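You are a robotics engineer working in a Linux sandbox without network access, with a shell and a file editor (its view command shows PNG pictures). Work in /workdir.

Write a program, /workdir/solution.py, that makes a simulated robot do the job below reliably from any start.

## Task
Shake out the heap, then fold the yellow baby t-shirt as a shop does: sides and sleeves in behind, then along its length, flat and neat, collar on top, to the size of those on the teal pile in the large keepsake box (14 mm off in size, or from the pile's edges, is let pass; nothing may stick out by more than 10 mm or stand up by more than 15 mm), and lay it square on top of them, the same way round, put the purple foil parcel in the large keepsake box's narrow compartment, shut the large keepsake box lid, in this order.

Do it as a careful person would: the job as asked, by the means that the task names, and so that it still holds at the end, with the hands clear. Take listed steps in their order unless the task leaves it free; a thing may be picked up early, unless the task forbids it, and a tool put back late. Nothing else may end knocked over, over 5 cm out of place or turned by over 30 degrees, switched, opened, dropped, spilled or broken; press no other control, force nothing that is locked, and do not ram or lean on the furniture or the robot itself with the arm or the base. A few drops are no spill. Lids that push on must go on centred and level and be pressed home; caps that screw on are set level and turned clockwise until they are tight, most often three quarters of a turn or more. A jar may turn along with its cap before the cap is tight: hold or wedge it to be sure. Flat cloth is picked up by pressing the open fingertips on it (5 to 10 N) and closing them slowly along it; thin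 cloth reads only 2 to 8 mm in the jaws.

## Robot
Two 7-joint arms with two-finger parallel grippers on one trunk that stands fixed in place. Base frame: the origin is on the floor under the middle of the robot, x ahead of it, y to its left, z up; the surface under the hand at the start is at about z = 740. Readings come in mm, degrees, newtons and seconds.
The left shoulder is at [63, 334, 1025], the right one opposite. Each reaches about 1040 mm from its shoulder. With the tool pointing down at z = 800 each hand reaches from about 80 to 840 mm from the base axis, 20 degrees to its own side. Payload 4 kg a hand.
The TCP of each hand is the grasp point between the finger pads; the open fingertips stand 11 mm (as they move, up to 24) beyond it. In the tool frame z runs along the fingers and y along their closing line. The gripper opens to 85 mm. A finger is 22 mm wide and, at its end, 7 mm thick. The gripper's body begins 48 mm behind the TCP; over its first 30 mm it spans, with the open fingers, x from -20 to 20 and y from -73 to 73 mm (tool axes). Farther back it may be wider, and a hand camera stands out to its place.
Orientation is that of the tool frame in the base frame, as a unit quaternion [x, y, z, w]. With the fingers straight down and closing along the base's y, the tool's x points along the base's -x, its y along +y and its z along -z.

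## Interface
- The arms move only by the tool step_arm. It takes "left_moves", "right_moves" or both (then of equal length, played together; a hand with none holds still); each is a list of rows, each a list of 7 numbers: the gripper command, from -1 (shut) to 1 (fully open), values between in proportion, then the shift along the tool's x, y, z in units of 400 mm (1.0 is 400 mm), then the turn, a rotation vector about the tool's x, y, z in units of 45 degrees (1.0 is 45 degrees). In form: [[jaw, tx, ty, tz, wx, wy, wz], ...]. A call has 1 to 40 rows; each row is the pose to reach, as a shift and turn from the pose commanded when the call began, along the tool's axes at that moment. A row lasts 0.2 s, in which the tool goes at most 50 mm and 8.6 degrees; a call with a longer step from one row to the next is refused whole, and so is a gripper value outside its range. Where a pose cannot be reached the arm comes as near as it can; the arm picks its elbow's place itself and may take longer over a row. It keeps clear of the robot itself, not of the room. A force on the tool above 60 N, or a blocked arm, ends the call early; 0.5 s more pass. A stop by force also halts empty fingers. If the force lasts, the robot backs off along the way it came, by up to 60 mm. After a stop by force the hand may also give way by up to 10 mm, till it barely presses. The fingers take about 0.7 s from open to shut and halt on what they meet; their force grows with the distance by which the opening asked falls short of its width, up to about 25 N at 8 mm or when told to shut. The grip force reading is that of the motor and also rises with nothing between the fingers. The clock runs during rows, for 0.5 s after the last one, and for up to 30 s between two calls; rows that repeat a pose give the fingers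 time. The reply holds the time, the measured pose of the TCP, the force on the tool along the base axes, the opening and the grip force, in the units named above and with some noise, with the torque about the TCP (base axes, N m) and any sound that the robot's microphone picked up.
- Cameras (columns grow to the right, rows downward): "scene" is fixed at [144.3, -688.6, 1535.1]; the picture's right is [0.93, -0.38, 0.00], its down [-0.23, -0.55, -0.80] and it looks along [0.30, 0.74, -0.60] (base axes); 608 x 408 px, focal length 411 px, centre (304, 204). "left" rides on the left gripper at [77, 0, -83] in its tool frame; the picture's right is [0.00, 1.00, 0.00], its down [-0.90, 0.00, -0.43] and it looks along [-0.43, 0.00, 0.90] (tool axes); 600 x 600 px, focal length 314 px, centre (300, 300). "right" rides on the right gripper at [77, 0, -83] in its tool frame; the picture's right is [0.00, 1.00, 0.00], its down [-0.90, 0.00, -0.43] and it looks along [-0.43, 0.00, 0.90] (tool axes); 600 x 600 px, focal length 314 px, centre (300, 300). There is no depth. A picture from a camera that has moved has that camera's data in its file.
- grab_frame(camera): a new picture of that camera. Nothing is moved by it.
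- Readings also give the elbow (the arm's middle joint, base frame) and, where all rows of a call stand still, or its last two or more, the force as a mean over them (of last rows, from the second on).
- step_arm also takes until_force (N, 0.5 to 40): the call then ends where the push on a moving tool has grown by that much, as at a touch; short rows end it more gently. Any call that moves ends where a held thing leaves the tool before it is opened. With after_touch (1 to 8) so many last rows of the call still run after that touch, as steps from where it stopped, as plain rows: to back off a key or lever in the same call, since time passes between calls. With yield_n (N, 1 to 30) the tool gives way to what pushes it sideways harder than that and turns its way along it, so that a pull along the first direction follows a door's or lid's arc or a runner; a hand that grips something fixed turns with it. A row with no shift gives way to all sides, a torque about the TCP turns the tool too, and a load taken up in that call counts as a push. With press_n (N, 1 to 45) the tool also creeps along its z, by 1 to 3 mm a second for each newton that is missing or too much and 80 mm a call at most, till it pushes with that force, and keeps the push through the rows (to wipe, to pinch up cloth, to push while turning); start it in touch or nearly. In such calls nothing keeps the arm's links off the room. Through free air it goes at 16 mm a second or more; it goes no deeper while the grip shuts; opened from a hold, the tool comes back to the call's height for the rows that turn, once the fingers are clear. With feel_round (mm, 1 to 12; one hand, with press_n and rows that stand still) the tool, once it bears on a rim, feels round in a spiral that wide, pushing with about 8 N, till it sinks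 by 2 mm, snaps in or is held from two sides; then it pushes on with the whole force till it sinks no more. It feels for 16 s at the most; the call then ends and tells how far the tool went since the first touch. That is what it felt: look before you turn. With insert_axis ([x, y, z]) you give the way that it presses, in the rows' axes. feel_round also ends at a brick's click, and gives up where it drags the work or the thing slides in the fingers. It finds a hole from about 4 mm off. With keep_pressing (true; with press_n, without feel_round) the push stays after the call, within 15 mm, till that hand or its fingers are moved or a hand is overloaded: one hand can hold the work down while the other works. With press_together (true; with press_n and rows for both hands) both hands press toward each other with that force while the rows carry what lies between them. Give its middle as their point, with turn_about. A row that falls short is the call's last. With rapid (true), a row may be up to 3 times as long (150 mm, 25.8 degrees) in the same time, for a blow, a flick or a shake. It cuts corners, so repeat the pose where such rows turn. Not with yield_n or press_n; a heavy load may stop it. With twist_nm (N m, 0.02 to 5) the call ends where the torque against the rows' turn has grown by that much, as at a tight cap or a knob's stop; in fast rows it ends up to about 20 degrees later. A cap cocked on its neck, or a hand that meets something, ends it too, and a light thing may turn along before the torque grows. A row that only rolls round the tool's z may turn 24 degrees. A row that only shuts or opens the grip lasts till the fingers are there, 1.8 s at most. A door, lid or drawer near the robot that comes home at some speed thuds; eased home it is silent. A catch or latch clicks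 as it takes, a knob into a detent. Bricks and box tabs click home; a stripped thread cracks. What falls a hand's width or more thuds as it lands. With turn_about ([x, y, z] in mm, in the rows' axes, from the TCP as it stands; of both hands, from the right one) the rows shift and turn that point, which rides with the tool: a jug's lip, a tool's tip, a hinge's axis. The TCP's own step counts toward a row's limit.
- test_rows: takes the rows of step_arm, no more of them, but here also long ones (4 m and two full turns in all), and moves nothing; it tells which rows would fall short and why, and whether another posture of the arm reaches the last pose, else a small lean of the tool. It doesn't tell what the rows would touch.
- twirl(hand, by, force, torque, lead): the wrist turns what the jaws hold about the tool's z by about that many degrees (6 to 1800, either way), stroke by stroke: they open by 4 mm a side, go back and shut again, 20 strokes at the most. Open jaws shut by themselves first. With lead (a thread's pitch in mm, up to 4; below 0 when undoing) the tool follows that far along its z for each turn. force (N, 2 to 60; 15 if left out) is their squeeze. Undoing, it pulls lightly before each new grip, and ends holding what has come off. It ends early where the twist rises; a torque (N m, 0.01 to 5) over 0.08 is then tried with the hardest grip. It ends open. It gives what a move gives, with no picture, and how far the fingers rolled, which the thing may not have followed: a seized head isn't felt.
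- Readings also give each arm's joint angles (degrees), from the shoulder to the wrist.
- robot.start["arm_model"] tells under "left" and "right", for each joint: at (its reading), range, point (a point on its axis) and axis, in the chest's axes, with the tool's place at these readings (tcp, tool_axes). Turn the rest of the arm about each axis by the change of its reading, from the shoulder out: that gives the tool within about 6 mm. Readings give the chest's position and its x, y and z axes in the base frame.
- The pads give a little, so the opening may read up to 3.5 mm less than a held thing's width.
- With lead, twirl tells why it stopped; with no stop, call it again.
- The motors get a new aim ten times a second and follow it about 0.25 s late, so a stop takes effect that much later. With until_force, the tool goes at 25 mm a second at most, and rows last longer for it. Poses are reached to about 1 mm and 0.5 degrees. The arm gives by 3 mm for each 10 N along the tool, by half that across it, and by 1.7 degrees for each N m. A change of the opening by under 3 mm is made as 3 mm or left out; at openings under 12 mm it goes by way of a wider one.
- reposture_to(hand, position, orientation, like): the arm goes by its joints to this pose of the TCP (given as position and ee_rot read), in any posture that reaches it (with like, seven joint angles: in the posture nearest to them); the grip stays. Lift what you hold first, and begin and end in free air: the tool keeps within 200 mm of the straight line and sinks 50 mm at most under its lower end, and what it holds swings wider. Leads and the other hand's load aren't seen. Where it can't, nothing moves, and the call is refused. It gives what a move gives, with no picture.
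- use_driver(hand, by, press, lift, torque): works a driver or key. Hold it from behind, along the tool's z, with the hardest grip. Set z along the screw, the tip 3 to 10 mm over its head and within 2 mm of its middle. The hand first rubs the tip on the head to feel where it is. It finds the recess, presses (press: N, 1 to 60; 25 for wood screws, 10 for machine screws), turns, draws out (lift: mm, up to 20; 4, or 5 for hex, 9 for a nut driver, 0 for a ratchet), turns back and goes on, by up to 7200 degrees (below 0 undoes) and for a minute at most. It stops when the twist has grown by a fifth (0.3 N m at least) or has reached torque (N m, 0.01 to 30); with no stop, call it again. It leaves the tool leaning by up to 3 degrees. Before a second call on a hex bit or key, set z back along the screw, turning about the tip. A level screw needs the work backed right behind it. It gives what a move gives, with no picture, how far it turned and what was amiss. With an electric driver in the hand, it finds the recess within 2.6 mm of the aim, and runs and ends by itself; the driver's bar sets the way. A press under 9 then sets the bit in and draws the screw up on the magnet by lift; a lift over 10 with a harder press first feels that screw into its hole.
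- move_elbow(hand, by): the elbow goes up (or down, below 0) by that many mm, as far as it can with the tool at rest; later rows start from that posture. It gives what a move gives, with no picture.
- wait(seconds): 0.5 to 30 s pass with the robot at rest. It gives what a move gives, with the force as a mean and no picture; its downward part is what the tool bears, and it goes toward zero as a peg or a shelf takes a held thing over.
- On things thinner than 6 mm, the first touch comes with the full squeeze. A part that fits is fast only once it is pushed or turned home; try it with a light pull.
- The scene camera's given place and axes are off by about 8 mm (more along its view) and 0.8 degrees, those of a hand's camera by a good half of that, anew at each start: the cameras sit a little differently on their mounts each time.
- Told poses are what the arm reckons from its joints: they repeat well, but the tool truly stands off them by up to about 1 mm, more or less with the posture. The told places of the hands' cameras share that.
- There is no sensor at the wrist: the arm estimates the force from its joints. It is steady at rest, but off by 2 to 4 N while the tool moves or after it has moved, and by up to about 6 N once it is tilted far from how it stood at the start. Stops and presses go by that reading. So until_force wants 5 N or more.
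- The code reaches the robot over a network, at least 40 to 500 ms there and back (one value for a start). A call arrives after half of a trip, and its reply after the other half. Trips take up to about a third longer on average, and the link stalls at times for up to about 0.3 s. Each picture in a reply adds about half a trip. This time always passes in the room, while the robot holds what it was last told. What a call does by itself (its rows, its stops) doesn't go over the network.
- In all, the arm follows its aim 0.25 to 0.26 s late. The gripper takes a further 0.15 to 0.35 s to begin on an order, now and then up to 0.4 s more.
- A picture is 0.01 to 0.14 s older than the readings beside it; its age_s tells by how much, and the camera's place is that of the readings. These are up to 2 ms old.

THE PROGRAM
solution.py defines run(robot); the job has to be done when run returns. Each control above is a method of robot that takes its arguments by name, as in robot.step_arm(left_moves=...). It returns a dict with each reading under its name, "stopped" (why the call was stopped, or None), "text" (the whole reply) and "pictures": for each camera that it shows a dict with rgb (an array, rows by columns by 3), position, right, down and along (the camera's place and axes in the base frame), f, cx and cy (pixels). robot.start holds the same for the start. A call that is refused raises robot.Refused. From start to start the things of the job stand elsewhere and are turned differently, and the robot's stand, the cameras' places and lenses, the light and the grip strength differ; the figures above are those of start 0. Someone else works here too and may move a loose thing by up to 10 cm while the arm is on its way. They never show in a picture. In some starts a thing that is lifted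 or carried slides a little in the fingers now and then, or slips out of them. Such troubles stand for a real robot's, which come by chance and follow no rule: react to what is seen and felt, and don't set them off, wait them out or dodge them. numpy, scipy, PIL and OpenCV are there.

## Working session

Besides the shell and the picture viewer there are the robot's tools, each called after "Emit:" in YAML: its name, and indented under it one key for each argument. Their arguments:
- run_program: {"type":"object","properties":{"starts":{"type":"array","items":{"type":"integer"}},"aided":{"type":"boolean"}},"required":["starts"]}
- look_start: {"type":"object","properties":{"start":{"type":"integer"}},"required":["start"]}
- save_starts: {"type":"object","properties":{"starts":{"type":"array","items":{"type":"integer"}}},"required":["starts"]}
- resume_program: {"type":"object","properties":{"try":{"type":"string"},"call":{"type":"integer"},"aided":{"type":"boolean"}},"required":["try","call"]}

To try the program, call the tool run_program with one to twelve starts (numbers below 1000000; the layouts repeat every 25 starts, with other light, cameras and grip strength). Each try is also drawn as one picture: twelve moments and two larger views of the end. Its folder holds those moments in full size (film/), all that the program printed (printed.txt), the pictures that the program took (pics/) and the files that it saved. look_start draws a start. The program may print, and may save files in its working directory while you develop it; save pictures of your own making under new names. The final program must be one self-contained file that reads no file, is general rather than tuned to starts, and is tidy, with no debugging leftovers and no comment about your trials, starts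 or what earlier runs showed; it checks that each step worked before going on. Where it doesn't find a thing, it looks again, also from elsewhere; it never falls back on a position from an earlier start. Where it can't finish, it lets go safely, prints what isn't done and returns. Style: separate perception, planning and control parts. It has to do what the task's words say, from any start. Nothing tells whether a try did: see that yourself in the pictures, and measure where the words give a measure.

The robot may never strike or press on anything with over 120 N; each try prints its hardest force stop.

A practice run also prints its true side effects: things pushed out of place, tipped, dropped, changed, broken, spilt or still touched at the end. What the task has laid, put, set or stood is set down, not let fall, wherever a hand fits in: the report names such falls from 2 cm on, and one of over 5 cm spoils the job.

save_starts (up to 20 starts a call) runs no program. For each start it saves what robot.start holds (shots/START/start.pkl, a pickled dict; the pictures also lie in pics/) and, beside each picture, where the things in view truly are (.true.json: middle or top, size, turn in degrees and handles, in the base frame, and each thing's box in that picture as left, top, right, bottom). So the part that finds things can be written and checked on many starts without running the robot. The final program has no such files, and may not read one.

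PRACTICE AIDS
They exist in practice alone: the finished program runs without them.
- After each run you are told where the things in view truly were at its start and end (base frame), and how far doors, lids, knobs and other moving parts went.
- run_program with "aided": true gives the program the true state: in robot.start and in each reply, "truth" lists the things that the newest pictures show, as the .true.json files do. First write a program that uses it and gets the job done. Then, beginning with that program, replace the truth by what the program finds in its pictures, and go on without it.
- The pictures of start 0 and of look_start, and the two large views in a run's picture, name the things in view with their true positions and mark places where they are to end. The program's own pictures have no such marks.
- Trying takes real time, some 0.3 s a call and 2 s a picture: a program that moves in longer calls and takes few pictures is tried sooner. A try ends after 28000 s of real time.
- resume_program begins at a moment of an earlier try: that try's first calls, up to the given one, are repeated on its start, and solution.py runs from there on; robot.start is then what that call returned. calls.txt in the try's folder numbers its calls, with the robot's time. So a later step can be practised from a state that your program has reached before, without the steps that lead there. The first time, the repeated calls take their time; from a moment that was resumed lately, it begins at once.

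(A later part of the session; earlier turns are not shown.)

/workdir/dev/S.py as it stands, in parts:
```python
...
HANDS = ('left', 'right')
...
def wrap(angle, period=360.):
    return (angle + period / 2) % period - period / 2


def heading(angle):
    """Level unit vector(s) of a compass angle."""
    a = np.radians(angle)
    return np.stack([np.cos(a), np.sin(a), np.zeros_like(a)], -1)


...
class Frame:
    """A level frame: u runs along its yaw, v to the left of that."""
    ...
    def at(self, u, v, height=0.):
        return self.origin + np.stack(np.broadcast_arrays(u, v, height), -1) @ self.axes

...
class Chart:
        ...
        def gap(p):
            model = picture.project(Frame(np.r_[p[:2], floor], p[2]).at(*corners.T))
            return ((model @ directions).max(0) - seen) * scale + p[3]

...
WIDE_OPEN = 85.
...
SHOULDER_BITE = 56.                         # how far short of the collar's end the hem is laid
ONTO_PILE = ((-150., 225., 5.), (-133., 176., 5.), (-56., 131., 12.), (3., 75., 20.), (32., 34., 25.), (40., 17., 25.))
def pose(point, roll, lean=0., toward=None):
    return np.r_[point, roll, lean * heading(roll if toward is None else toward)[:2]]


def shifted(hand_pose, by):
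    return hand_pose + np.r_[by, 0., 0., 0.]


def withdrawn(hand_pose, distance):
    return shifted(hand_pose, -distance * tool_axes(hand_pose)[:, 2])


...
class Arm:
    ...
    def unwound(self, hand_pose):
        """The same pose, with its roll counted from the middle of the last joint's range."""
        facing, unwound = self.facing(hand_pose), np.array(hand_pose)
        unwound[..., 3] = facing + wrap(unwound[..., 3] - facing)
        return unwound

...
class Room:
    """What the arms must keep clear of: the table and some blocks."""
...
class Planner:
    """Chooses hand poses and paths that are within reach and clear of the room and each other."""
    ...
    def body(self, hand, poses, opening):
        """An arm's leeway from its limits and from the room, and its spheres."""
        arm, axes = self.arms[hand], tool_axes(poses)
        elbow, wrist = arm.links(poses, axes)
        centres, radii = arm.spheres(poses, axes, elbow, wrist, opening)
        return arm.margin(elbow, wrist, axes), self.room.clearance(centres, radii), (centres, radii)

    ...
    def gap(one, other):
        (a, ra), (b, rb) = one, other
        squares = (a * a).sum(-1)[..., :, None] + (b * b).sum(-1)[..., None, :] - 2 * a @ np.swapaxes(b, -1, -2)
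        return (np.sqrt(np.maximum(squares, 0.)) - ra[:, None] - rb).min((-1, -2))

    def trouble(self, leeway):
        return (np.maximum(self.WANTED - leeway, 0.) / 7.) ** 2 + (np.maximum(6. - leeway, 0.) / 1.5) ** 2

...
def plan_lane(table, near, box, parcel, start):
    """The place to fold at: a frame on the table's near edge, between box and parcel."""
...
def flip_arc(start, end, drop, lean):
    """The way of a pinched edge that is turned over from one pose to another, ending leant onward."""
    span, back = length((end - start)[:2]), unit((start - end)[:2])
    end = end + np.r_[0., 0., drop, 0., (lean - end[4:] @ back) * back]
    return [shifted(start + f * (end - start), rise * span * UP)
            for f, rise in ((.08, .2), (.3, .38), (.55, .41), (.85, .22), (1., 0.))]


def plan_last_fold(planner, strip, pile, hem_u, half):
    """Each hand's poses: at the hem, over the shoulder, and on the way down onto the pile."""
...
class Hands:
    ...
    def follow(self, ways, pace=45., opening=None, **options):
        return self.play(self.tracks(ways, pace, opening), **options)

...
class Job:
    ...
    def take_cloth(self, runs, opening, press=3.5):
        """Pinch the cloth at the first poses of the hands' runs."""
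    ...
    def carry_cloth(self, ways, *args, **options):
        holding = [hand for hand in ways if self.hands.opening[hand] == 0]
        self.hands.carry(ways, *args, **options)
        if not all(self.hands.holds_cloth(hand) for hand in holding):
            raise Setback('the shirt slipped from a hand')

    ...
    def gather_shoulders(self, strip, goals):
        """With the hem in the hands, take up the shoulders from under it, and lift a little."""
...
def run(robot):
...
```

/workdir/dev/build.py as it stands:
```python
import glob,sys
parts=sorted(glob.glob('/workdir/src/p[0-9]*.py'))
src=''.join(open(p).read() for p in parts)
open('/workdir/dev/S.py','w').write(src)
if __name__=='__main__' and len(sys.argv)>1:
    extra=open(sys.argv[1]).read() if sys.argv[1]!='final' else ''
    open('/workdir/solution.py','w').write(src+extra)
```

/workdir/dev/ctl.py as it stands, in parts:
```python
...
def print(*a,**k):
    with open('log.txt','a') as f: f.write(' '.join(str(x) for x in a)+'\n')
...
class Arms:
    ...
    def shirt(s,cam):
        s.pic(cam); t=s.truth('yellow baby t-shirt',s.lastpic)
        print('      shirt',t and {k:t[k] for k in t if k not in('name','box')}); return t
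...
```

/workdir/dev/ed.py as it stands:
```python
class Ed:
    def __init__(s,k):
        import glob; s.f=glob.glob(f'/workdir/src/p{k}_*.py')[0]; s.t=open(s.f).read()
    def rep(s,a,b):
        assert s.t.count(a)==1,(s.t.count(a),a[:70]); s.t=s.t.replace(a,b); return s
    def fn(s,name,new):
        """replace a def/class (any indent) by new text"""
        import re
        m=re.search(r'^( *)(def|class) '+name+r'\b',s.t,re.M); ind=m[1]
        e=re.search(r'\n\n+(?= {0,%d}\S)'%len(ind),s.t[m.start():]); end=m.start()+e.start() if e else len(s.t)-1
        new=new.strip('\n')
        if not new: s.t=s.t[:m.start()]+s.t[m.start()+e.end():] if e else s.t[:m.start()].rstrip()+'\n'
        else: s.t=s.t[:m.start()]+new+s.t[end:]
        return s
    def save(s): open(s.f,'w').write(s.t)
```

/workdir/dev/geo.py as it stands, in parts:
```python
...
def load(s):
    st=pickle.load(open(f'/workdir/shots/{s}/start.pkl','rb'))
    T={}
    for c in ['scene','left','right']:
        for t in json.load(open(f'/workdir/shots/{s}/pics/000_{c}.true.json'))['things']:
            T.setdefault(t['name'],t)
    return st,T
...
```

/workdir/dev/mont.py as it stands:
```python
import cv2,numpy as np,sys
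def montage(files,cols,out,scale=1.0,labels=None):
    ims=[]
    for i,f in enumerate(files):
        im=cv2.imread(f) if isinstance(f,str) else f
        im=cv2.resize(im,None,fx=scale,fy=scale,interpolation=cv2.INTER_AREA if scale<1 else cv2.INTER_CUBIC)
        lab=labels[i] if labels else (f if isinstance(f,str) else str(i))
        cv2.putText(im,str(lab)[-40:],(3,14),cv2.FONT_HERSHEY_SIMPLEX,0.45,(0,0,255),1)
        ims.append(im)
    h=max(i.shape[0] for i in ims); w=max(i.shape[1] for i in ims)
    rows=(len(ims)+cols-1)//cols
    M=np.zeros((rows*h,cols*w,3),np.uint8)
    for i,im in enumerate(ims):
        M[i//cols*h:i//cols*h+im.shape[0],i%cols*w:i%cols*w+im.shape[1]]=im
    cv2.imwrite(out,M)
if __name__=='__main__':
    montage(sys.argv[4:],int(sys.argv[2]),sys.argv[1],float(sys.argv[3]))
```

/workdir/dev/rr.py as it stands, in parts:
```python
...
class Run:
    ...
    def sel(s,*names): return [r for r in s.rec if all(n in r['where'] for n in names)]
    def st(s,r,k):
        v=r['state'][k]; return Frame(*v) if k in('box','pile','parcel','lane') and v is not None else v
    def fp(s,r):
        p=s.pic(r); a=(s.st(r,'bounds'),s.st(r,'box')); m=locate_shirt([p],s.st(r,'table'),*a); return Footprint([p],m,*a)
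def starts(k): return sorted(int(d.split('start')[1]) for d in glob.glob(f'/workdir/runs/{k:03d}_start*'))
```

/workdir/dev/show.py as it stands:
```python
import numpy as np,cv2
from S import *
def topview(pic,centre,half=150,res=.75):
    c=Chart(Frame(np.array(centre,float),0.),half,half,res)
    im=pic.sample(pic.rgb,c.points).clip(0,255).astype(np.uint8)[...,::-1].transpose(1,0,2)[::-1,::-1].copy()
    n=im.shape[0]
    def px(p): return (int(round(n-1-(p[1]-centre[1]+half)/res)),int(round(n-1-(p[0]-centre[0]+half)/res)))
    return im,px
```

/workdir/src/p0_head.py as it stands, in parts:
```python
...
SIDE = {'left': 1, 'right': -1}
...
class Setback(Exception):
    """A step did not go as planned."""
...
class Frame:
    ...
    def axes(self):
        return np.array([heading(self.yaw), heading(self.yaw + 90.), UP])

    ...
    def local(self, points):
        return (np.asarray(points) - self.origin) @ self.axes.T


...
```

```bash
t=t.replace("[sym(FULL,FULL),sym(FULL,FULL),sym(FULL,FOLDED),sym(FULL,FOLDED),sym(FOLDED,FOLDED),sym(HALF,HALF)][k-2].T","[sym(FULL,FULL),sym(FULL,CORNER),sym(FULL,FOLDED),sym(CORNER,FOLDED),sym(FOLDED,FOLDED),sym(NEAT,NEAT),sym(NEAT,NEAT)][k-2].T")
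t=t.replace("def sym(","CORNER=[(12,0),(1,45),(31,98),(85,200),(135,170),(145,120),(355,72),(355,0)]; FOLDED=[(12,0),(1,45),(20,76),(160,84),(355,72),(355,0)]; NEAT=[(12,0),(1,45),(20,75),(355,72),(355,0)]\ndef sym(")
t=t.replace("k=st['k']; st['k']+=1; L=J.lane; O=Frame(L.at(55,0),L.yaw)","k=st['k']; st['k']+=1; L=J.lane; O=Frame(L.at(55,0),L.yaw)\n        if SHOULDER and k==2: return poly_fp(O.at(*sym(*[[(a,b) if a<355 else (310,b) for a,b in FULL]]*2).T))\n        if SHOULDER and k==3: return poly_fp(Frame(L.at(400,0),L.yaw+180).at(*sym(FULL,FULL).T),300)\n        if SHOULDER and k>3: k-=2")
t=t.replace("ELBOW=True;","SHOULDER=True; ELBOW=True;").replace("R.held=38. if","R.held=38.8 if")
t=t.replace("if until_force: n=max(1,n-(7 if n<17 else 3)); stopped='touch'","if until_force and 'take_parcel' not in s.where(): n=max(1,n-(7 if n<17 else 3)); stopped='touch'")
t=t.replace("'move_parcel' in s.where()","'_parcel' in s.where()")
t=t.replace("    t=time.time(); err=''","    op=J.put_down_cloth\n    def put():\n        if sys.exc_info()[1]: import traceback; print('   SETBACK',sys.exc_info()[1],[x.name for x in traceback.extract_tb(sys.exc_info()[2])]); raise Setback('x') if 0 else KeyError\n        op()\n    J.put_down_cloth=put\n    t=time.time(); err=''").replace("except Setback as e:","except (Setback,KeyError) as e:")
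open('dry.py','w').write(t)
E
python3 e13.py; (python3 dry.py stack_shirt,take_shirt_back,stow_parcel,shut_lid 0 2 4 6 8 10 12 14 16 18 20 22 24 > /tmp/d1.txt 2>&1 &) ; sleep 2; timeout 560 python3 dry.py stack_shirt,take_shirt_back,stow_parcel,shut_lid 1 3 5 7 9 11 13 15 17 19 21 23 > /tmp/d2.txt 2>&1; cat /tmp/d1.txt /tmp/d2.txt | cut -c1-220
```

```text
   SETBACK the cloth lies out of reach ['stack_shirt', 'fold_onto_pile', 'plan_last_fold', 'decide']
0 lane [352. 412. 740.] -8.0 boxleft 121 yaw -4 parcel [153. 321.] calls 88 t 265 cpu 8 drift 17 FAIL  @ stack_shirt>put
   SETBACK the cloth lies out of reach ['stack_shirt', 'fold_onto_pile', 'plan_last_fold', 'decide']
2 lane [349. 207. 740.] 0.0 boxleft -43 yaw 5 parcel [211. 283.] calls 88 t 261 cpu 7 drift 175 FAIL  @ stack_shirt>put
4 lane [349. 106. 740.] 0.0 boxleft -124 yaw 8 parcel [206. 269.] calls 151 t 440 cpu 10 drift 284 
     64 send<inspect<shirt_outline {'reach': ('left', 3, array([ 572.,  106., 1152.]), array([  49.,   47.,   90.,   45.,  122., -116., -174.]))}
     121 put_down_cloth<take_shirt_back {'reach': ('right', 4, array([ 520., -242., 1234.]), array([ 11.,  26.,   1.,  37.,  -1., 116.,  -2.]))}
     122 let_go<put_down_cloth<take_shirt_back {'reach': ('right', 0, array([ 520., -242., 1234.]), array([ 11.,  26.,   1.,  37.,  -1., 116.,  -2.]))}
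     123 send<inspect<measure_parcel {'reach': ('right', 0, array([ 498., -240., 1282.]), array([ 20.,  19.,  21.,  38., -11., 116.,  -2.]))}
6 lane [343. 127. 740.] 0.0 boxleft -143 yaw 1 parcel [198. 331.] calls 151 t 437 cpu 9 drift 142 
     122 let_go<put_down_cloth<take_shirt_back {'reach': ('right', 1, array([ 518., -251., 1264.]), array([  9.,  24.,  -2.,  37.,   1., 116.,  -9.]))}
     123 send<inspect<measure_parcel {'reach': ('right', 0, array([ 495., -248., 1282.]), array([ -1.,  20., -22.,  38.,   9., 116., -17.]))}
8 lane [256. -83. 740.] 8.0 boxleft -293 yaw 14 parcel [247. 275.] calls 144 t 430 cpu 10 drift 344 
     96 fold_onto_pile<stack_shirt {'reach': ('left', 6, array([ 572., -318.,  912.]), array([ 42.,  74., -74.,  37., -88., -73., 174.]))}
10 lane [298. 313. 740.] 0.0 boxleft 63 yaw -9 parcel [185. 266.] calls 140 t 418 cpu 10 drift 365 
     100 send<pat<neaten_stack {'reach': ('right', 10, array([523., -32., 950.]), array([   3.,   82., -120.,   73.,  -93., -116.,  174.]))}
     101 pat<neaten_stack<stack_shirt {'reach': ('right', 0, array([525.,   4., 859.]), array([-139.,  -46., -174.,   74., -174.,  -62.,  -58.]))}
     102 pat<neaten_stack<stack_shirt {'reach': ('right', 0, array([631.,  -5., 814.]), array([-146.,  -61., -174.,   50., -174.,  -71.,  -52.]))}
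     103 send<inspect<measure_stack {'reach': ('right', 0, array([624.,  -4., 865.]), array([-145.,  -57., -174.,   49., -174.,  -76.,  -59.]))}
     104 send<inspect<measure_stack {'reach': ('right', 0, array([ 472.,    4., 1007.]), array([-133.,  -29., -157.,   68., -174.,  -81., -174.]))}
12 lane [403. 287. 740.] -8.0 boxleft -23 yaw 9 parcel [190. 278.] calls 150 t 438 cpu 11 drift 550 
     94 carry_cloth<fold_onto_pile<stack_shirt {'reach': ('right', 18, array([ 514., -160., 1028.]), array([ -17.,   98., -157.,  107.,  -89., -116.,  174.]))}
     95 carry_cloth<fold_onto_pile<stack_shirt {'reach': ('right', 0, array([ 507., -217., 1002.]), array([ -25.,  101., -158.,  111.,  -95., -116.,  174.]))}
     121 let_go<put_down_cloth<take_shirt_back {'reach': ('right', 2, array([ 559., -141., 1213.]), array([ 20.,  35.,  -0.,  27.,   0., 116., -12.]))}
     122 send<inspect<measure_parcel {'reach': ('right', 0, array([ 539., -149., 1211.]), array([ 21.,  33.,   0.,  30.,  -0., 116., -14.]))}
   SETBACK there is no free way for the hands ['stack_shirt', 'fold_onto_pile', 'carry_cloth', 'carry']
14 lane [205.  -4. 740.] 8.0 boxleft -214 yaw 16 parcel [255. 249.] calls 93 t 287 cpu 8 drift 152 FAIL  @ stack_shirt>put
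     25 carry_cloth<shake_and_lay<lay_by_cuffs {'room': -25}
     26 shake_and_lay<lay_by_cuffs<spread_shirt {'room': 5}
     60 take_cloth<turn_over<fold_side {'room': 6}
   SETBACK the cloth lies out of reach ['stack_shirt', 'fold_onto_pile', 'plan_last_fold', 'decide']
16 lane [199. 533. 740.] 0.0 boxleft 283 yaw 2 parcel [176. 281.] calls 88 t 268 cpu 7 drift 219 FAIL  @ stack_shirt>put
18 lane [247. 269. 740.] 0.0 boxleft -21 yaw -12 parcel [183. 291.] calls 141 t 420 cpu 9 drift 192 
     122 let_go<put_down_cloth<take_shirt_back {'reach': ('right', 1, array([ 408., -107., 1264.]), array([ 32.,  18.,  -0.,  45.,   0., 116., -45.]))}
     123 send<inspect<measure_parcel {'reach': ('right', 0, array([ 398., -124., 1280.]), array([ 31.,  15.,  -1.,  47.,   0., 116., -44.]))}
20 lane [304. 246. 740.] 0.0 boxleft -44 yaw 11 parcel [156. 298.] calls 141 t 426 cpu 10 drift 386 
1 lane [346. 183. 740.] 0.0 boxleft -87 yaw -17 parcel [168. 279.] calls 141 t 422 cpu 12 drift 178 
     63 send<inspect<shirt_outline {'reach': ('left', 4, array([ 427.,  202., 1036.]), array([  66.,   -8.,   56.,  121.,  174.,  -39., -174.]))}
     121 put_down_cloth<take_shirt_back {'reach': ('right', 6, array([ 502., -163., 1234.]), array([ 21.,  27.,   0.,  37.,  -0., 116., -37.]))}
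     122 let_go<put_down_cloth<take_shirt_back {'reach': ('right', 0, array([ 502., -163., 1234.]), array([ 21.,  27.,   0.,  37.,  -0., 116., -37.]))}
     123 send<inspect<measure_parcel {'reach': ('right', 0, array([ 482., -171., 1282.]), array([ 29.,  19.,  23.,  37., -12., 116., -33.]))}
3 lane [298. 235. 740.] 8.0 boxleft 5 yaw -27 parcel [222. 255.] calls 140 t 420 cpu 10 drift 380 
     100 send<pat<neaten_stack {'reach': ('right', 12, array([533., -62., 933.]), array([  -1.,   85., -121.,   79.,  -92., -116.,  174.]))}
   SETBACK the cloth lies out of reach ['stack_shirt', 'fold_onto_pile', 'plan_last_fold', 'decide']
5 lane [295. 157. 740.] 16.0 boxleft -53 yaw 27 parcel [253. 269.] calls 88 t 262 cpu 7 drift 339 FAIL  @ stack_shirt>put
   SETBACK the cloth lies out of reach ['stack_shirt', 'fold_onto_pile', 'plan_last_fold', 'decide']
7 lane [397. 206. 740.] 0.0 boxleft -44 yaw 12 parcel [182. 267.] calls 88 t 261 cpu 7 drift 200 FAIL  @ stack_shirt>put
9 lane [391. 238. 740.] -8.0 boxleft -33 yaw -7 parcel [159. 303.] calls 140 t 418 cpu 10 drift 293 
     78 stroke_in<neaten_strip<stack_shirt {'reach': ('left', 4, array([616., 283., 781.]), array([-174.,  -50., -174.,   81.,   -5.,   49.,  -80.]))}
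     121 let_go<put_down_cloth<take_shirt_back {'reach': ('right', 2, array([ 526., -127., 1213.]), array([ 24.,  32.,   1.,  31.,  -0., 116., -30.]))}
11 lane [340. -42. 740.] 0.0 boxleft -272 yaw 1 parcel [183. 283.] calls 141 t 418 cpu 10 drift 80 
     122 let_go<put_down_cloth<take_shirt_back {'reach': ('right', 1, array([ 494., -380., 1264.]), array([ -7.,  21.,  -0.,  41.,   0., 116.,   8.]))}
     123 send<inspect<measure_parcel {'reach': ('right', 0, array([ 474., -361., 1282.]), array([ -5.,  17.,  -1.,  44.,   0., 116.,   3.]))}
13 lane [352. 183. 740.] 0.0 boxleft -87 yaw -2 parcel [203. 316.] calls 151 t 438 cpu 9 drift 277 
     95 carry_cloth<fold_onto_pile<stack_shirt {'gap': -14}
     122 let_go<put_down_cloth<take_shirt_back {'reach': ('right', 1, array([ 478., -190., 1264.]), array([ 18.,  21.,  -0.,  41.,   0., 116., -20.]))}
     123 send<inspect<measure_parcel {'reach': ('right', 0, array([ 460., -195., 1282.]), array([ 18.,  18.,  -1.,  43.,   0., 116., -23.]))}
15 lane [394. 227. 740.] -8.0 boxleft -43 yaw -2 parcel [195. 275.] calls 140 t 415 cpu 9 drift 227 
17 lane [286. 152. 740.] 0.0 boxleft -118 yaw -21 parcel [198. 284.] calls 141 t 420 cpu 8 drift 297 
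     122 let_go<put_down_cloth<take_shirt_back {'reach': ('right', 1, array([ 431., -185., 1264.]), array([ 21.,  16.,   0.,  47.,  -0., 116., -42.]))}
     123 send<inspect<measure_parcel {'reach': ('right', 0, array([ 418., -192., 1280.]), array([ 21.,  13.,  -1.,  49.,   0., 116., -42.]))}
   SETBACK the cloth lies out of reach ['stack_shirt', 'fold_onto_pile', 'plan_last_fold', 'decide']
19 lane [295. 325. 740.] 0.0 boxleft 55 yaw 16 parcel [198. 271.] calls 88 t 265 cpu 7 drift 78 FAIL  @ stack_shirt>put
21 lane [349. 194. 740.] 0.0 boxleft -57 yaw -4 parcel [173. 301.] calls 141 t 422 cpu 10 drift 216 
     122 let_go<put_down_cloth<take_shirt_back {'reach': ('right', 1, array([ 489., -156., 1264.]), array([ 21.,  24.,  -2.,  37.,   1., 116., -26.]))}
     123 send<inspect<measure_parcel {'reach': ('right', 0, array([ 471., -165., 1282.]), array([ 11.,  20., -21.,  38.,   9., 116., -33.]))}
   SETBACK the cloth lies out of reach ['stack_shirt', 'fold_onto_pile', 'plan_last_fold', 'decide']
23 lane [352. 102. 740.] 16.0 boxleft -68 yaw 21 parcel [312. 240.] calls 88 t 266 cpu 7 drift 66 FAIL  @ stack_shirt>put
```

```bash
cd /workdir/dev; cat > t46.py <<'E'
import build,sys,pickle,json,numpy as np,os
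from S import *
from geo import load
np.set_printoptions(precision=0,suppress=True,linewidth=200)
EDGE=json.load(open('edges.json'))
def world(n,relane=False):
    start,T=load(n); nar=T["large keepsake box's narrow compartment"]; a=nar['yaw']+90; box=Frame(np.array(nar['top'])+101*heading(a+90),wrap(a)); box.origin[2]=740
    pc=T['purple foil parcel']; parcel=Frame(np.r_[pc['centre'][:2],740.],pc['yaw']); f='/tmp/lane%d.pkl'%n
    if relane or not os.path.exists(f): L=plan_lane(740.,EDGE[n],box,parcel,start); pickle.dump((L.origin,L.yaw),open(f,'wb'))
    lane=Frame(*pickle.load(open(f,'rb'))); return start,box,parcel,lane,Frame(box.at(-3,32,44),box.yaw)
if __name__=='__main__':
  for n in map(int,sys.argv[1:]):
    start,box,parcel,lane,pile=world(n); P=Planner(start,Room(740.,box,parcel,hollow=True)); P.HOPELESS=1e9
    strip=Frame(lane.at(55,0),lane.yaw); runs=plan_last_fold(P,strip,pile,dict(left=341,right=341),52.)
    B={h:P.body(h,runs[h],34.) for h in HANDS}
    print(n,'lane',lane.origin[:2],lane.yaw,'pile',pile.origin[:2],round(pile.yaw),'gap',P.gap(B['left'][2],B['right'][2]))
    for h in HANDS: print('    ',h[0],runs[h][1][3:],'reach',B[h][0].clip(None,99),'clear',B[h][1].clip(None,99))
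E
python3 t46.py 0 2 5 7 14 16 19 23
```

```text
0 lane [352. 412.] -8.0 pile [511.  16.] -4 gap [45. 46. 46. 46. 45. 45. 44. 44.]
     l [82.  7. -1.] reach [33. 99. 84. 86. 84. 63. 99. 99.] clear [50. 46. 99. 99. 96. 54. 39. 34.]
     r [62. 26. 34.] reach [-3. 99. 58. 35. 28. 16. 35. 36.] clear [-7. 32. 99. 99. 93. 65. 30. 17.]
2 lane [349. 207.] 0.0 pile [ 601. -149.] 5 gap [24. 25. 25. 25. 25. 25. 24. 24.]
     l [90.  7. -5.] reach [42. 99. 54. 57. 57. 47. 32. 32.] clear [50. 45. 99. 99. 96. 54. 37. 30.]
     r [70. 16. 23.] reach [-3. 99. 99. 99. 99. 61.  2. -5.] clear [34. 40. 99. 99. 95. 68. 36. 27.]
5 lane [295. 157.] 16.0 pile [ 514. -149.] 27 gap [20. 20. 20. 20. 20. 19. 18. 18.]
     l [-74.   9.  -8.] reach [99. 18. 99. 99. 99. 99. 99. 99.] clear [49. 45. 99. 99. 96. 53. 34. 26.]
     r [-94.   8.  22.] reach [-26.  99.  99.  99.  99.  99.  99.  99.] clear [-15.  42.  99.  99.  96.  66.  20.   4.]
7 lane [397. 206.] 0.0 pile [ 571. -149.] 12 gap [57. 57. 57. 57. 57. 56. 56. 56.]
     l [100.  10. -20.] reach [15. 99. 16. 22. 19. 60. 99. 99.] clear [47. 42. 99. 99. 96. 54. 31. 23.]
     r [70. 16. 23.] reach [-38.  99.  99.  99.  99.  48.  -4. -10.] clear [-23.  40.  99.  99.  95.  68.  36.  27.]
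14 lane [205.  -4.] 8.0 pile [ 376. -317.] 16 gap [63. 63. 44. 58. 63. 62. 62. 62.]
     l [108.  10.  -9.] reach [99. 32. 18. 17. 17. 29. 43. 44.] clear [49. 45. 99. 99. 96. 55. 35. 30.]
     r [-82.   6.  11.] reach [99. 64. 99. 89. 71. 40. 20. 21.] clear [37. 45. 99. 99. 96. 66. 39. 34.]
16 lane [199. 533.] 0.0 pile [427. 177.] 2 gap [67. 67. 67. 67. 66. 65. 64. 64.]
     l [90.  7.  0.] reach [99. 69. 96. 90. 77. 49. 30. 31.] clear [50. 46. 99. 99. 96. 54. 39. 34.]
     r [70. 24. 47.] reach [ -3.  79. -16.  -2.  -1.  20.  28.  28.] clear [-8. 25. 99. 99. 92. 58. 16.  3.]
19 lane [295. 325.] 0.0 pile [515. -48.] 16 gap [30. 30. 30. 30. 30. 29. 28. 28.]
     l [-90.   7. -10.] reach [90. 61. 83. 99. 99. 99. 99. 99.] clear [49. 45. 99. 99. 96. 53. 34. 26.]
     r [-110.   16.   23.] reach [-17.  99.  99.  99.  99.  99.  99.  99.] clear [-7. 40. 99. 99. 95. 55.  9. -7.]
23 lane [352. 102.] 16.0 pile [ 586. -168.] 21 gap [30. 30. 30. 30. 30. 29. 28. 28.]
     l [-74.   9.  -8.] reach [87. 86. 86. 99. 99. 99. 99. 99.] clear [49. 45. 99. 99. 96. 53. 34. 26.]
     r [-94.   8.  27.] reach [-30.  99.  99.  99.  99.  99.  99.  99.] clear [-31.  40.  99.  99.  95.  55.   9.  -7.]
```

```bash
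cd /workdir/dev; cat > t47.py <<'E'
from rr import *
import json; EDGE=json.load(open('edges.json'))
for n in starts(12):
    R=Run(n,'012'); out=[]
    for r in [r for r in R.sel('shirt_outline') if r['cam']=='left'][:7]:
        L=R.st(r,'lane'); q=L.local(R.fp(r).rim); out.append('%d..%d'%(q[:,0].min(),q[:,0].max()))
    print(n,'E',round(L.origin[0]),EDGE[n%25],' '.join(out))
E
python3 t47.py; grep -h "shake_and_lay<lay_by_hem.* step" ../runs/012_start3067/log.txt | sed -E 's/ q\[[^]]*\]//g; s/ +/ /g' | cut -c1-200
```

```text
3003 E 295 298 87..332 98..450 99..450 101..459 103..457 109..458 108..457
3033 E 238 256 69..329 65..419 73..424 74..422 75..428 75..428 78..257
3067 E 298 286 79..327 81..316 77..426 87..436 88..436 99..433 96..432
3093 E 241 247 71..326 101..437 109..461 110..459 123..457 112..454
3101 E 343 346 71..326 82..441 66..325 60..410 90..316 88..320 77..427
3135 E 292 298 79..328 64..423 72..427 71..426 71..430 68..424
3170 E 295 304 68..319 80..433 87..435 88..435 94..442 93..439 90..277
3177 E 343 349 72..325 67..429 76..424 77..424 91..427 99..426 98..282
3204 E 346 349 80..327 123..431 87..415 84..437 68..337 106..318 111..327
3234 E 397 391 72..303 165..453 120..415 130..427 126..427 121..427 124..431
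3263 E 346 352 151..334 124..323 82..314 153..451 125..436 60..413 117..434
3296 E 340 349 87..313 133..455 114..434 109..436 100..430 98..430 89..427
67 [169|908] shake_and_lay<lay_by_hem<spread_shirt step 11 l[ 442.9 262.2 1129.5 -90.2 0. 0. ] F[ 1. -0.6 -1.7] w3.2 el15 g27.0 r[ 443.4 44.8 1129. 90.1 -0.1 4.9] F[-0.7 -1.8 -0.8] w3.5 el47 g7.6 
68 [172|934] shake_and_lay<lay_by_hem<spread_shirt step 8 l[ 392.9 262.8 1129.6 -90.2 0. 0. ] F[ 0.2 -1.4 -1.4] w3.2 el7 g27.1 r[ 391.9 44.7 1129. 90.2 -0. 5. ] F[ 0.8 -0.1 1.5] w3.5 el49 g6.9 
69 [176|970] shake_and_lay<lay_by_hem<spread_shirt step 18 l[688.2 262.2 746.8 -90.2 -0.1 0.1] F[ 0.8 -1. -0.3] w3.2 el25 g26.8 r[687.9 44.8 746.7 90.2 2.4 6.8] F[ 0.3 -0.2 2. ] w3.5 el40 g7.6 
70 [180|991] shake_and_lay<lay_by_hem<spread_shirt step 7 l[732. 262.1 806.8 -90.2 0. 0. ] F[ 0.7 -1. -0.1] w24.4 el20 g0.1 r[732.3 44.6 806.9 90.2 9.2 10.3] F[ 0.8 -0.3 0.6] w23.5 el39 g0.1 
```

```bash
cd /workdir/dev; cat > e14.py <<'E'
from ed import Ed
e=Ed(2)
e.fn('plan_last_fold','''
def plan_last_fold(planner, strip, pile, hem_u, half):
    """Each hand's poses from the hem, over the shoulder (at 2) and aloft, down onto the pile, and their cost.

    Best are upright jaws that close along the shirt.  At the hem, at the shoulder, before the box
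    and on the pile they are turned and leant sideways as far as reach and room require.
    """
    u, height, forward = np.array(ONTO_PILE).T
    stage = np.r_[0., .4, 1., 1., 1., 1.33, 1.67, np.linspace(2., 3., len(u))]
    blend = np.maximum(1. - abs(stage[:, None] - np.arange(4)), 0.)
    yaws = strip.yaw + wrap(pile.yaw - strip.yaw) * blend[:, 2:].sum(1)
    forward = np.r_[0., 3., np.full(5, 7.), forward]
    points = {}
    for hand, side in SIDE.items():
        folding = strip.at([hem_u[hand], .7 * hem_u[hand], SHOULDER_BITE, SHOULDER_BITE + 110., SHOULDER_BITE + 110.],
                           side * half, [0., 110., 0., 160., 280.])
        laying = pile.at(u, side * half, height)
        points[hand] = np.vstack([folding, np.linspace(folding[-1], laying[0], 4)[1:-1], laying])

    def poses(x, hand, quarter):
        skew, sideways, onward = (x[:, part] @ blend[:, stages].T for part, stages in (
            (np.s_[:4], np.s_[:]), (np.s_[4:8], np.s_[:]), (np.s_[8:], np.s_[2:])))
        roll = yaws + skew + quarter
        lean = sideways[..., None] * heading(roll) + (forward + onward)[..., None] * heading(yaws + skew)
        return np.concatenate([points[hand] + 0. * lean, roll[..., None], lean[..., :2]], -1)

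    def residuals(x, quarters):
        parts, spheres = [], []
        for hand, quarter, own in zip(HANDS, quarters, (x[:, :10], x[:, 10:])):
            reach, clear, body = planner.body(hand, poses(own, hand, quarter), 34.)
            spheres.append(body)
            parts += [own / [22., 10., 25., 12., 26., 24., 40., 28., 14., 12.], np.diff(own[:, :4]) / [20., 18., 18.],
                      np.diff(own[:, 4:8]) / [22., 16., 16.], np.sqrt(planner.trouble(np.c_[reach, clear]) / 2.)]
        return np.hstack([*parts, np.sqrt(planner.trouble(planner.gap(*spheres)) / 4.)])

    fits = [(fit_batched(lambda x: residuals(x, quarters), 20, .3, 60.), quarters) for quarters in product((-90., 90.), repeat=2)]
    fit, quarters = min(fits, key=lambda f: f[0].cost)
    runs = {hand: poses(own[None], hand, quarter)[0] for hand, quarter, own in zip(HANDS, quarters, fit.x.reshape(2, 10))}
    return {hand: run + (planner.arms[hand].unwound(run[0]) - run[0]) for hand, run in runs.items()}, 2 * fit.cost
''')
e.rep('''        def slopes(x):
            values = residuals(x + np.vstack([np.zeros(len(x)), .02 * np.eye(len(x))]))
            return (values[1:] - values[0]).T / .02

''','')
e.rep('''            x = least_squares(lambda x: residuals(x[None])[0], x, slopes, bounds=(-2.5, 2.5), max_nfev=14, ftol=.02).x
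''','''            x = fit_batched(residuals, len(x), .02, 2.5, 14, .02).x
''')
e.rep('''class Arm:''','''def fit_batched(residuals, count, step, bound, rounds=30, tolerance=.004):
    """Least squares from zero, for residuals that take many trial vectors at once."""
    def slopes(x):
        values = residuals(x + np.vstack([np.zeros(count), step * np.eye(count)]))
        return (values[1:] - values[0]).T / step

    return least_squares(lambda x: residuals(x[None])[0], np.zeros(count), slopes, bounds=(-bound, bound),
                         x_scale=bound / 2.5, max_nfev=rounds, ftol=tolerance)


class Arm:''')
e.save()
E
python3 e14.py; cat > t48.py <<'E'
from t46 import *
import time
for n in range(25):
    start,box,parcel,lane,pile=world(n); P=Planner(start,Room(740.,box,parcel,hollow=True)); o=''
    for c in (float(sys.argv[1]),):
        t=time.time(); strip=Frame(lane.at(c,0),lane.yaw); runs,cost=plan_last_fold(P,strip,pile,dict(left=341,right=341),52.)
        B={h:P.body(h,runs[h],34.) for h in HANDS}; o+='c%4.0f gap%3.0f'%(cost,P.gap(B['left'][2],B['right'][2]).min())
        for h in HANDS:
            r=runs[h]; sk=lambda k,y:wrap(r[k,3]-y-90,180); sl=lambda k:r[k,4:]@heading(r[k,3])[:2]
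            o+=' |%s %4.0f skew %3.0f %3.0f %3.0f side %3.0f %3.0f %3.0f re%3.0f cl%3.0f'%(h[0],wrap(r[2,3]-lane.yaw),sk(0,lane.yaw),sk(2,lane.yaw),sk(-1,pile.yaw),sl(0),sl(2),sl(-1),B[h][0].min(),B[h][1].min())
    print('%2d'%n,o,'%.1fs'%(time.time()-t))
E
python3 t48.py 55
```

```text
 0 c  10 gap 21 |l   90 skew  -0  -0  -1 side  -2  -3  -8 re 30 cl 27 |r   84 skew -30  -6   0 side  43  33  22 re 19 cl 19 0.6s
 1 c   4 gap 22 |l   90 skew   0   0   0 side   0   1   2 re 39 cl 36 |r  -93 skew -15  -3  -1 side -31 -12  -5 re 19 cl 36 0.4s
 2 c   5 gap 22 |l   90 skew  -0  -0  -0 side   1   2   2 re 30 cl 36 |r  -94 skew -22  -4  -0 side -30 -12  -5 re 19 cl 20 0.4s
 3 c   5 gap 39 |l   90 skew  -0  -0  -0 side   0   0   0 re 44 cl 34 |r  -93 skew -18  -3   1 side -35 -14  -9 re 19 cl 28 0.4s
 4 c   3 gap 22 |l   90 skew  -0  -0  -0 side  -0   1  -2 re 21 cl 33 |r  -93 skew -18  -3  -0 side -18  -4  -2 re 18 cl 19 0.5s
 5 c  13 gap 20 |l  -91 skew  -0  -1  -1 side  11   9  13 re 20 cl 23 |r  -97 skew -46  -7  -0 side -23 -22 -18 re 20 cl 14 0.5s
 6 c   2 gap 22 |l   90 skew  -0  -0   0 side   0  -0  -1 re 21 cl 34 |r  -92 skew -12  -2  -0 side -25  -9  -3 re 20 cl 37 0.4s
 7 c  14 gap 23 |l   92 skew  12   2  -2 side -18  -6   2 re 17 cl 35 |r  -99 skew -46  -9  -2 side -30 -17  -5 re 18 cl 15 0.4s
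 8 c   3 gap 20 |l  -91 skew  -1  -1  -1 side  15  15  15 re 20 cl 22 |r  -90 skew   0   0   1 side -15 -15 -15 re 48 cl 26 0.7s
 9 c   7 gap 22 |l   87 skew -18  -3  -1 side  18  13   6 re 18 cl 39 |r  -94 skew -19  -4  -0 side -32 -17 -10 re 20 cl 21 0.4s
10 c   5 gap 42 |l   90 skew   0   0   0 side   0   0   0 re 50 cl 34 |r  -93 skew -14  -3  -0 side -37 -20 -11 re 19 cl 23 0.6s
11 c   2 gap 56 |l   91 skew   4   1   0 side -16 -13 -16 re 21 cl 21 |r  -90 skew  -2  -0  -0 side  -8  -3  -2 re 21 cl 37 0.6s
12 c   9 gap 24 |l   87 skew -17  -3  -0 side  20  10   7 re 18 cl 40 |r  -95 skew -22  -5  -1 side -39 -24 -12 re 18 cl 18 0.4s
13 c   4 gap 22 |l   90 skew   0   0   0 side   0   1   2 re 34 cl 36 |r  -93 skew -17  -3  -1 side -31 -12  -5 re 19 cl 22 0.4s
14 c   2 gap 20 |l  -91 skew  -0  -1  -1 side  16  13  14 re 22 cl 22 |r  -90 skew   0   0   1 side -13 -16 -16 re 43 cl 21 0.6s
15 c   7 gap 21 |l   93 skew  19   3  -1 side -19 -13 -14 re 18 cl 22 |r   87 skew -17  -3   1 side  31  17  16 re 20 cl 21 0.4s
16 c  14 gap 21 |l   90 skew  -0  -0  -1 side  -1  -2  -5 re 23 cl 30 |r   84 skew -30  -6  -0 side  53  42  25 re 16 cl 18 0.6s
17 c   1 gap 22 |l   90 skew  -0  -0  -0 side   0   0   0 re 63 cl 34 |r  -91 skew  -5  -1  -0 side -16  -7  -4 re 21 cl 37 0.4s
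18 c   3 gap 21 |l   94 skew   2   4   1 side   8  13   6 re 18 cl 40 |r  -91 skew  -5  -1  -0 side -23 -17 -10 re 21 cl 34 0.5s
19 c   9 gap 66 |l   90 skew  -0  -0  -2 side  -3  -4 -11 re 21 cl 24 |r  -96 skew -36  -6  -1 side -30 -20 -11 re 20 cl 17 0.5s
20 c   6 gap 44 |l   89 skew  -1  -1  -4 side   2  -2 -13 re 21 cl 20 |r  -95 skew -27  -5  -1 side -22 -10   0 re 18 cl 18 0.5s
21 c   3 gap 22 |l   90 skew   0   0   0 side   0   1   2 re 37 cl 36 |r  -93 skew -15  -3  -0 side -30 -12  -5 re 20 cl 22 0.4s
22 c   2 gap 41 |l   90 skew  -0  -0  -3 side  -3  -5  -5 re 21 cl 29 |r  -92 skew  -9  -2  -0 side -19  -8  -4 re 20 cl 22 0.6s
23 c  14 gap 21 |l  -90 skew  -0  -0  -1 side   9  12  14 re 78 cl 23 |r  -98 skew -49  -8  -0 side -25 -19 -17 re 18 cl 15 0.4s
24 c   3 gap 21 |l   94 skew   2   4  -2 side   7  12   6 re 18 cl 39 |r  -91 skew  -9  -1  -0 side -19 -16  -8 re 20 cl 21 0.4s
```

```bash
cd /workdir/dev; cat > e15.py <<'E'
from ed import Ed
e=Ed(4)
e.rep('''        runs = plan_last_fold(self.planner, strip, self.pile, hem_u, half)
        self.take_cloth(runs, 34.)
        self.carry_cloth({hand: flip_arc(run[0], run[1], 28., 0.) for hand, run in runs.items()}, (0., 0., 0., 0., 12., 12.), 32.)
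        self.gather_shoulders(strip, {hand: run[1] for hand, run in runs.items()})
        self.carry_cloth({hand: [*(shifted(run[1], strip.axes.T @ (110., 0., height)) for height in (160., 280.)), run[2]]
                          for hand, run in runs.items()}, (0., 0., 0., 8., 12., 12.), 32.)
''','''        runs, cost = plan_last_fold(self.planner, strip, self.pile, hem_u, half)
        if cost > Planner.HOPELESS:
            raise Setback('the hem lies out of reach')
        self.take_cloth(runs, 34.)
        self.carry_cloth({hand: flip_arc(run[0], run[2], 28., 0.) for hand, run in runs.items()}, (0., 0., 0., 8., 12., 12.), 32.)
        self.gather_shoulders(strip, {hand: run[2] for hand, run in runs.items()})
        self.carry_cloth({hand: run[3:8] for hand, run in runs.items()}, (0., 0., 0., 8., 12., 12.), 32.)
''')
e.rep("{hand: run[3:] for hand, run in runs.items()}","{hand: run[8:] for hand, run in runs.items()}")
e.rep("[(15., 380.), (35., 310.), (315., 50.), (375., 20.), (390., 7.)]","[(-5., 380.), (0., 315.), (275., 52.), (337., 20.), (352., 7.)]")
e.rep("[frame.yaw, frame.yaw + 180.], opening,\n                                             favourite, play=45., lean_most=30.)","[frame.yaw], opening,\n                                             favourite, lean_most=30., stiffness=60.)")
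e.rep("[self.pile.yaw, self.pile.yaw + 180.], 40., 'right', lean_most=30.)","[self.pile.yaw], 40., 'right', lean_most=30., stiffness=60.)")
e.rep('''pose(self.lane.at(u, 0., height), self.lane.yaw - SIDE[hand] * 45.))
                       for u, height in ((120., 470.), (90., 330.), (290., 60.), (320., 15.))]''','''pose(self.lane.at(u, 0., height), self.lane.yaw - SIDE[hand] * 45., 20., 0.))
                       for u, height in ((140., 440.), (60., 310.), (290., 60.), (320., 15.))]''')
e.rep('''        busy = [hand for hand in HANDS if self.hands.pose[hand][2] < self.table + 120. or self.hands.opening[hand] < WIDE_OPEN - 5.]
        with suppress(Setback):
            if busy:
                self.hands.follow({hand: [self.hands.pose[hand], withdrawn(self.hands.pose[hand], 60.)] for hand in busy}, 30., opening)
''','''        with suppress(Setback):
            self.hands.follow({hand: [here, here, withdrawn(here, 60. * (here[2] < self.table + 160.))]
                               for hand, here in self.hands.pose.items()}, 30., opening)
''')
e.rep('"""Open the jaws of the hands that are at work, and draw them back along their fingers."""','"""Open the jaws, and draw back the hands that are low."""')
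e.save()
E
python3 e15.py; (python3 dry.py stack_shirt,take_shirt_back,stow_parcel,shut_lid 0 2 4 6 8 10 12 14 16 18 20 22 24 > /tmp/d1.txt 2>&1 &) ; sleep 2; timeout 560 python3 dry.py stack_shirt,take_shirt_back,stow_parcel,shut_lid 1 3 5 7 9 11 13 15 17 19 21 23 > /tmp/d2.txt 2>&1; sleep 12; cat /tmp/d1.txt /tmp/d2.txt | sed -E 's/lane.*calls/calls/; s/array//g; s/ +/ /g' | cut -c1-180
```

```text
0 calls 141 t 407 cpu 9 drift 81 
2 calls 151 t 427 cpu 9 drift 175 
4 calls 154 t 437 cpu 8 drift 284 
 64 send<inspect<shirt_outline {'reach': ('left', 3, ([ 572., 106., 1152.]), ([ 49., 47., 90., 45., 122., -116., -174.]))}
6 calls 154 t 435 cpu 9 drift 43 
8 calls 144 t 417 cpu 9 drift 156 
10 calls 141 t 406 cpu 9 drift 208 
12 calls 150 t 424 cpu 10 drift 44 
14 calls 144 t 425 cpu 12 drift 242 
 25 carry_cloth<shake_and_lay<lay_by_cuffs {'room': -25}
 26 shake_and_lay<lay_by_cuffs<spread_shirt {'room': 5}
 60 take_cloth<turn_over<fold_side {'room': 6}
 127 send<take_parcel<move_parcel {'reach': ('left', 12, ([ 341., 613., 1176.]), ([-174., -42., -64., 69., -48., 115., 76.]))}
 132 send<set_down_parcel<move_parcel {'reach': ('left', 0, ([ 340., 618., 1194.]), ([-174., -38., -68., 69., -41., 116., 68.]))}
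16 calls 140 t 412 cpu 11 drift 219 
18 calls 141 t 405 cpu 11 drift 117 
20 calls 141 t 415 cpu 9 drift 109 
22 calls 144 t 416 cpu 10 drift 63 
24 calls 141 t 408 cpu 9 drift 86 
1 calls 141 t 406 cpu 8 drift 178 
 63 send<inspect<shirt_outline {'reach': ('left', 4, ([ 427., 202., 1036.]), ([ 66., -8., 56., 121., 174., -39., -174.]))}
3 calls 141 t 407 cpu 8 drift 185 
5 calls 141 t 410 cpu 9 drift 339 
7 calls 151 t 427 cpu 9 drift 200 
9 calls 141 t 405 cpu 9 drift 293 
 78 stroke_in<neaten_strip<stack_shirt {'reach': ('left', 4, ([616., 283., 781.]), ([-174., -50., -174., 81., -5., 49., -80.]))}
11 calls 144 t 414 cpu 10 drift 68 
13 calls 151 t 424 cpu 10 drift 30 
15 calls 141 t 401 cpu 11 drift 227 
17 calls 144 t 415 cpu 10 drift 297 
19 calls 141 t 411 cpu 10 drift 78 
21 calls 141 t 407 cpu 8 drift 98 
23 calls 154 t 445 cpu 10 drift 66 
```

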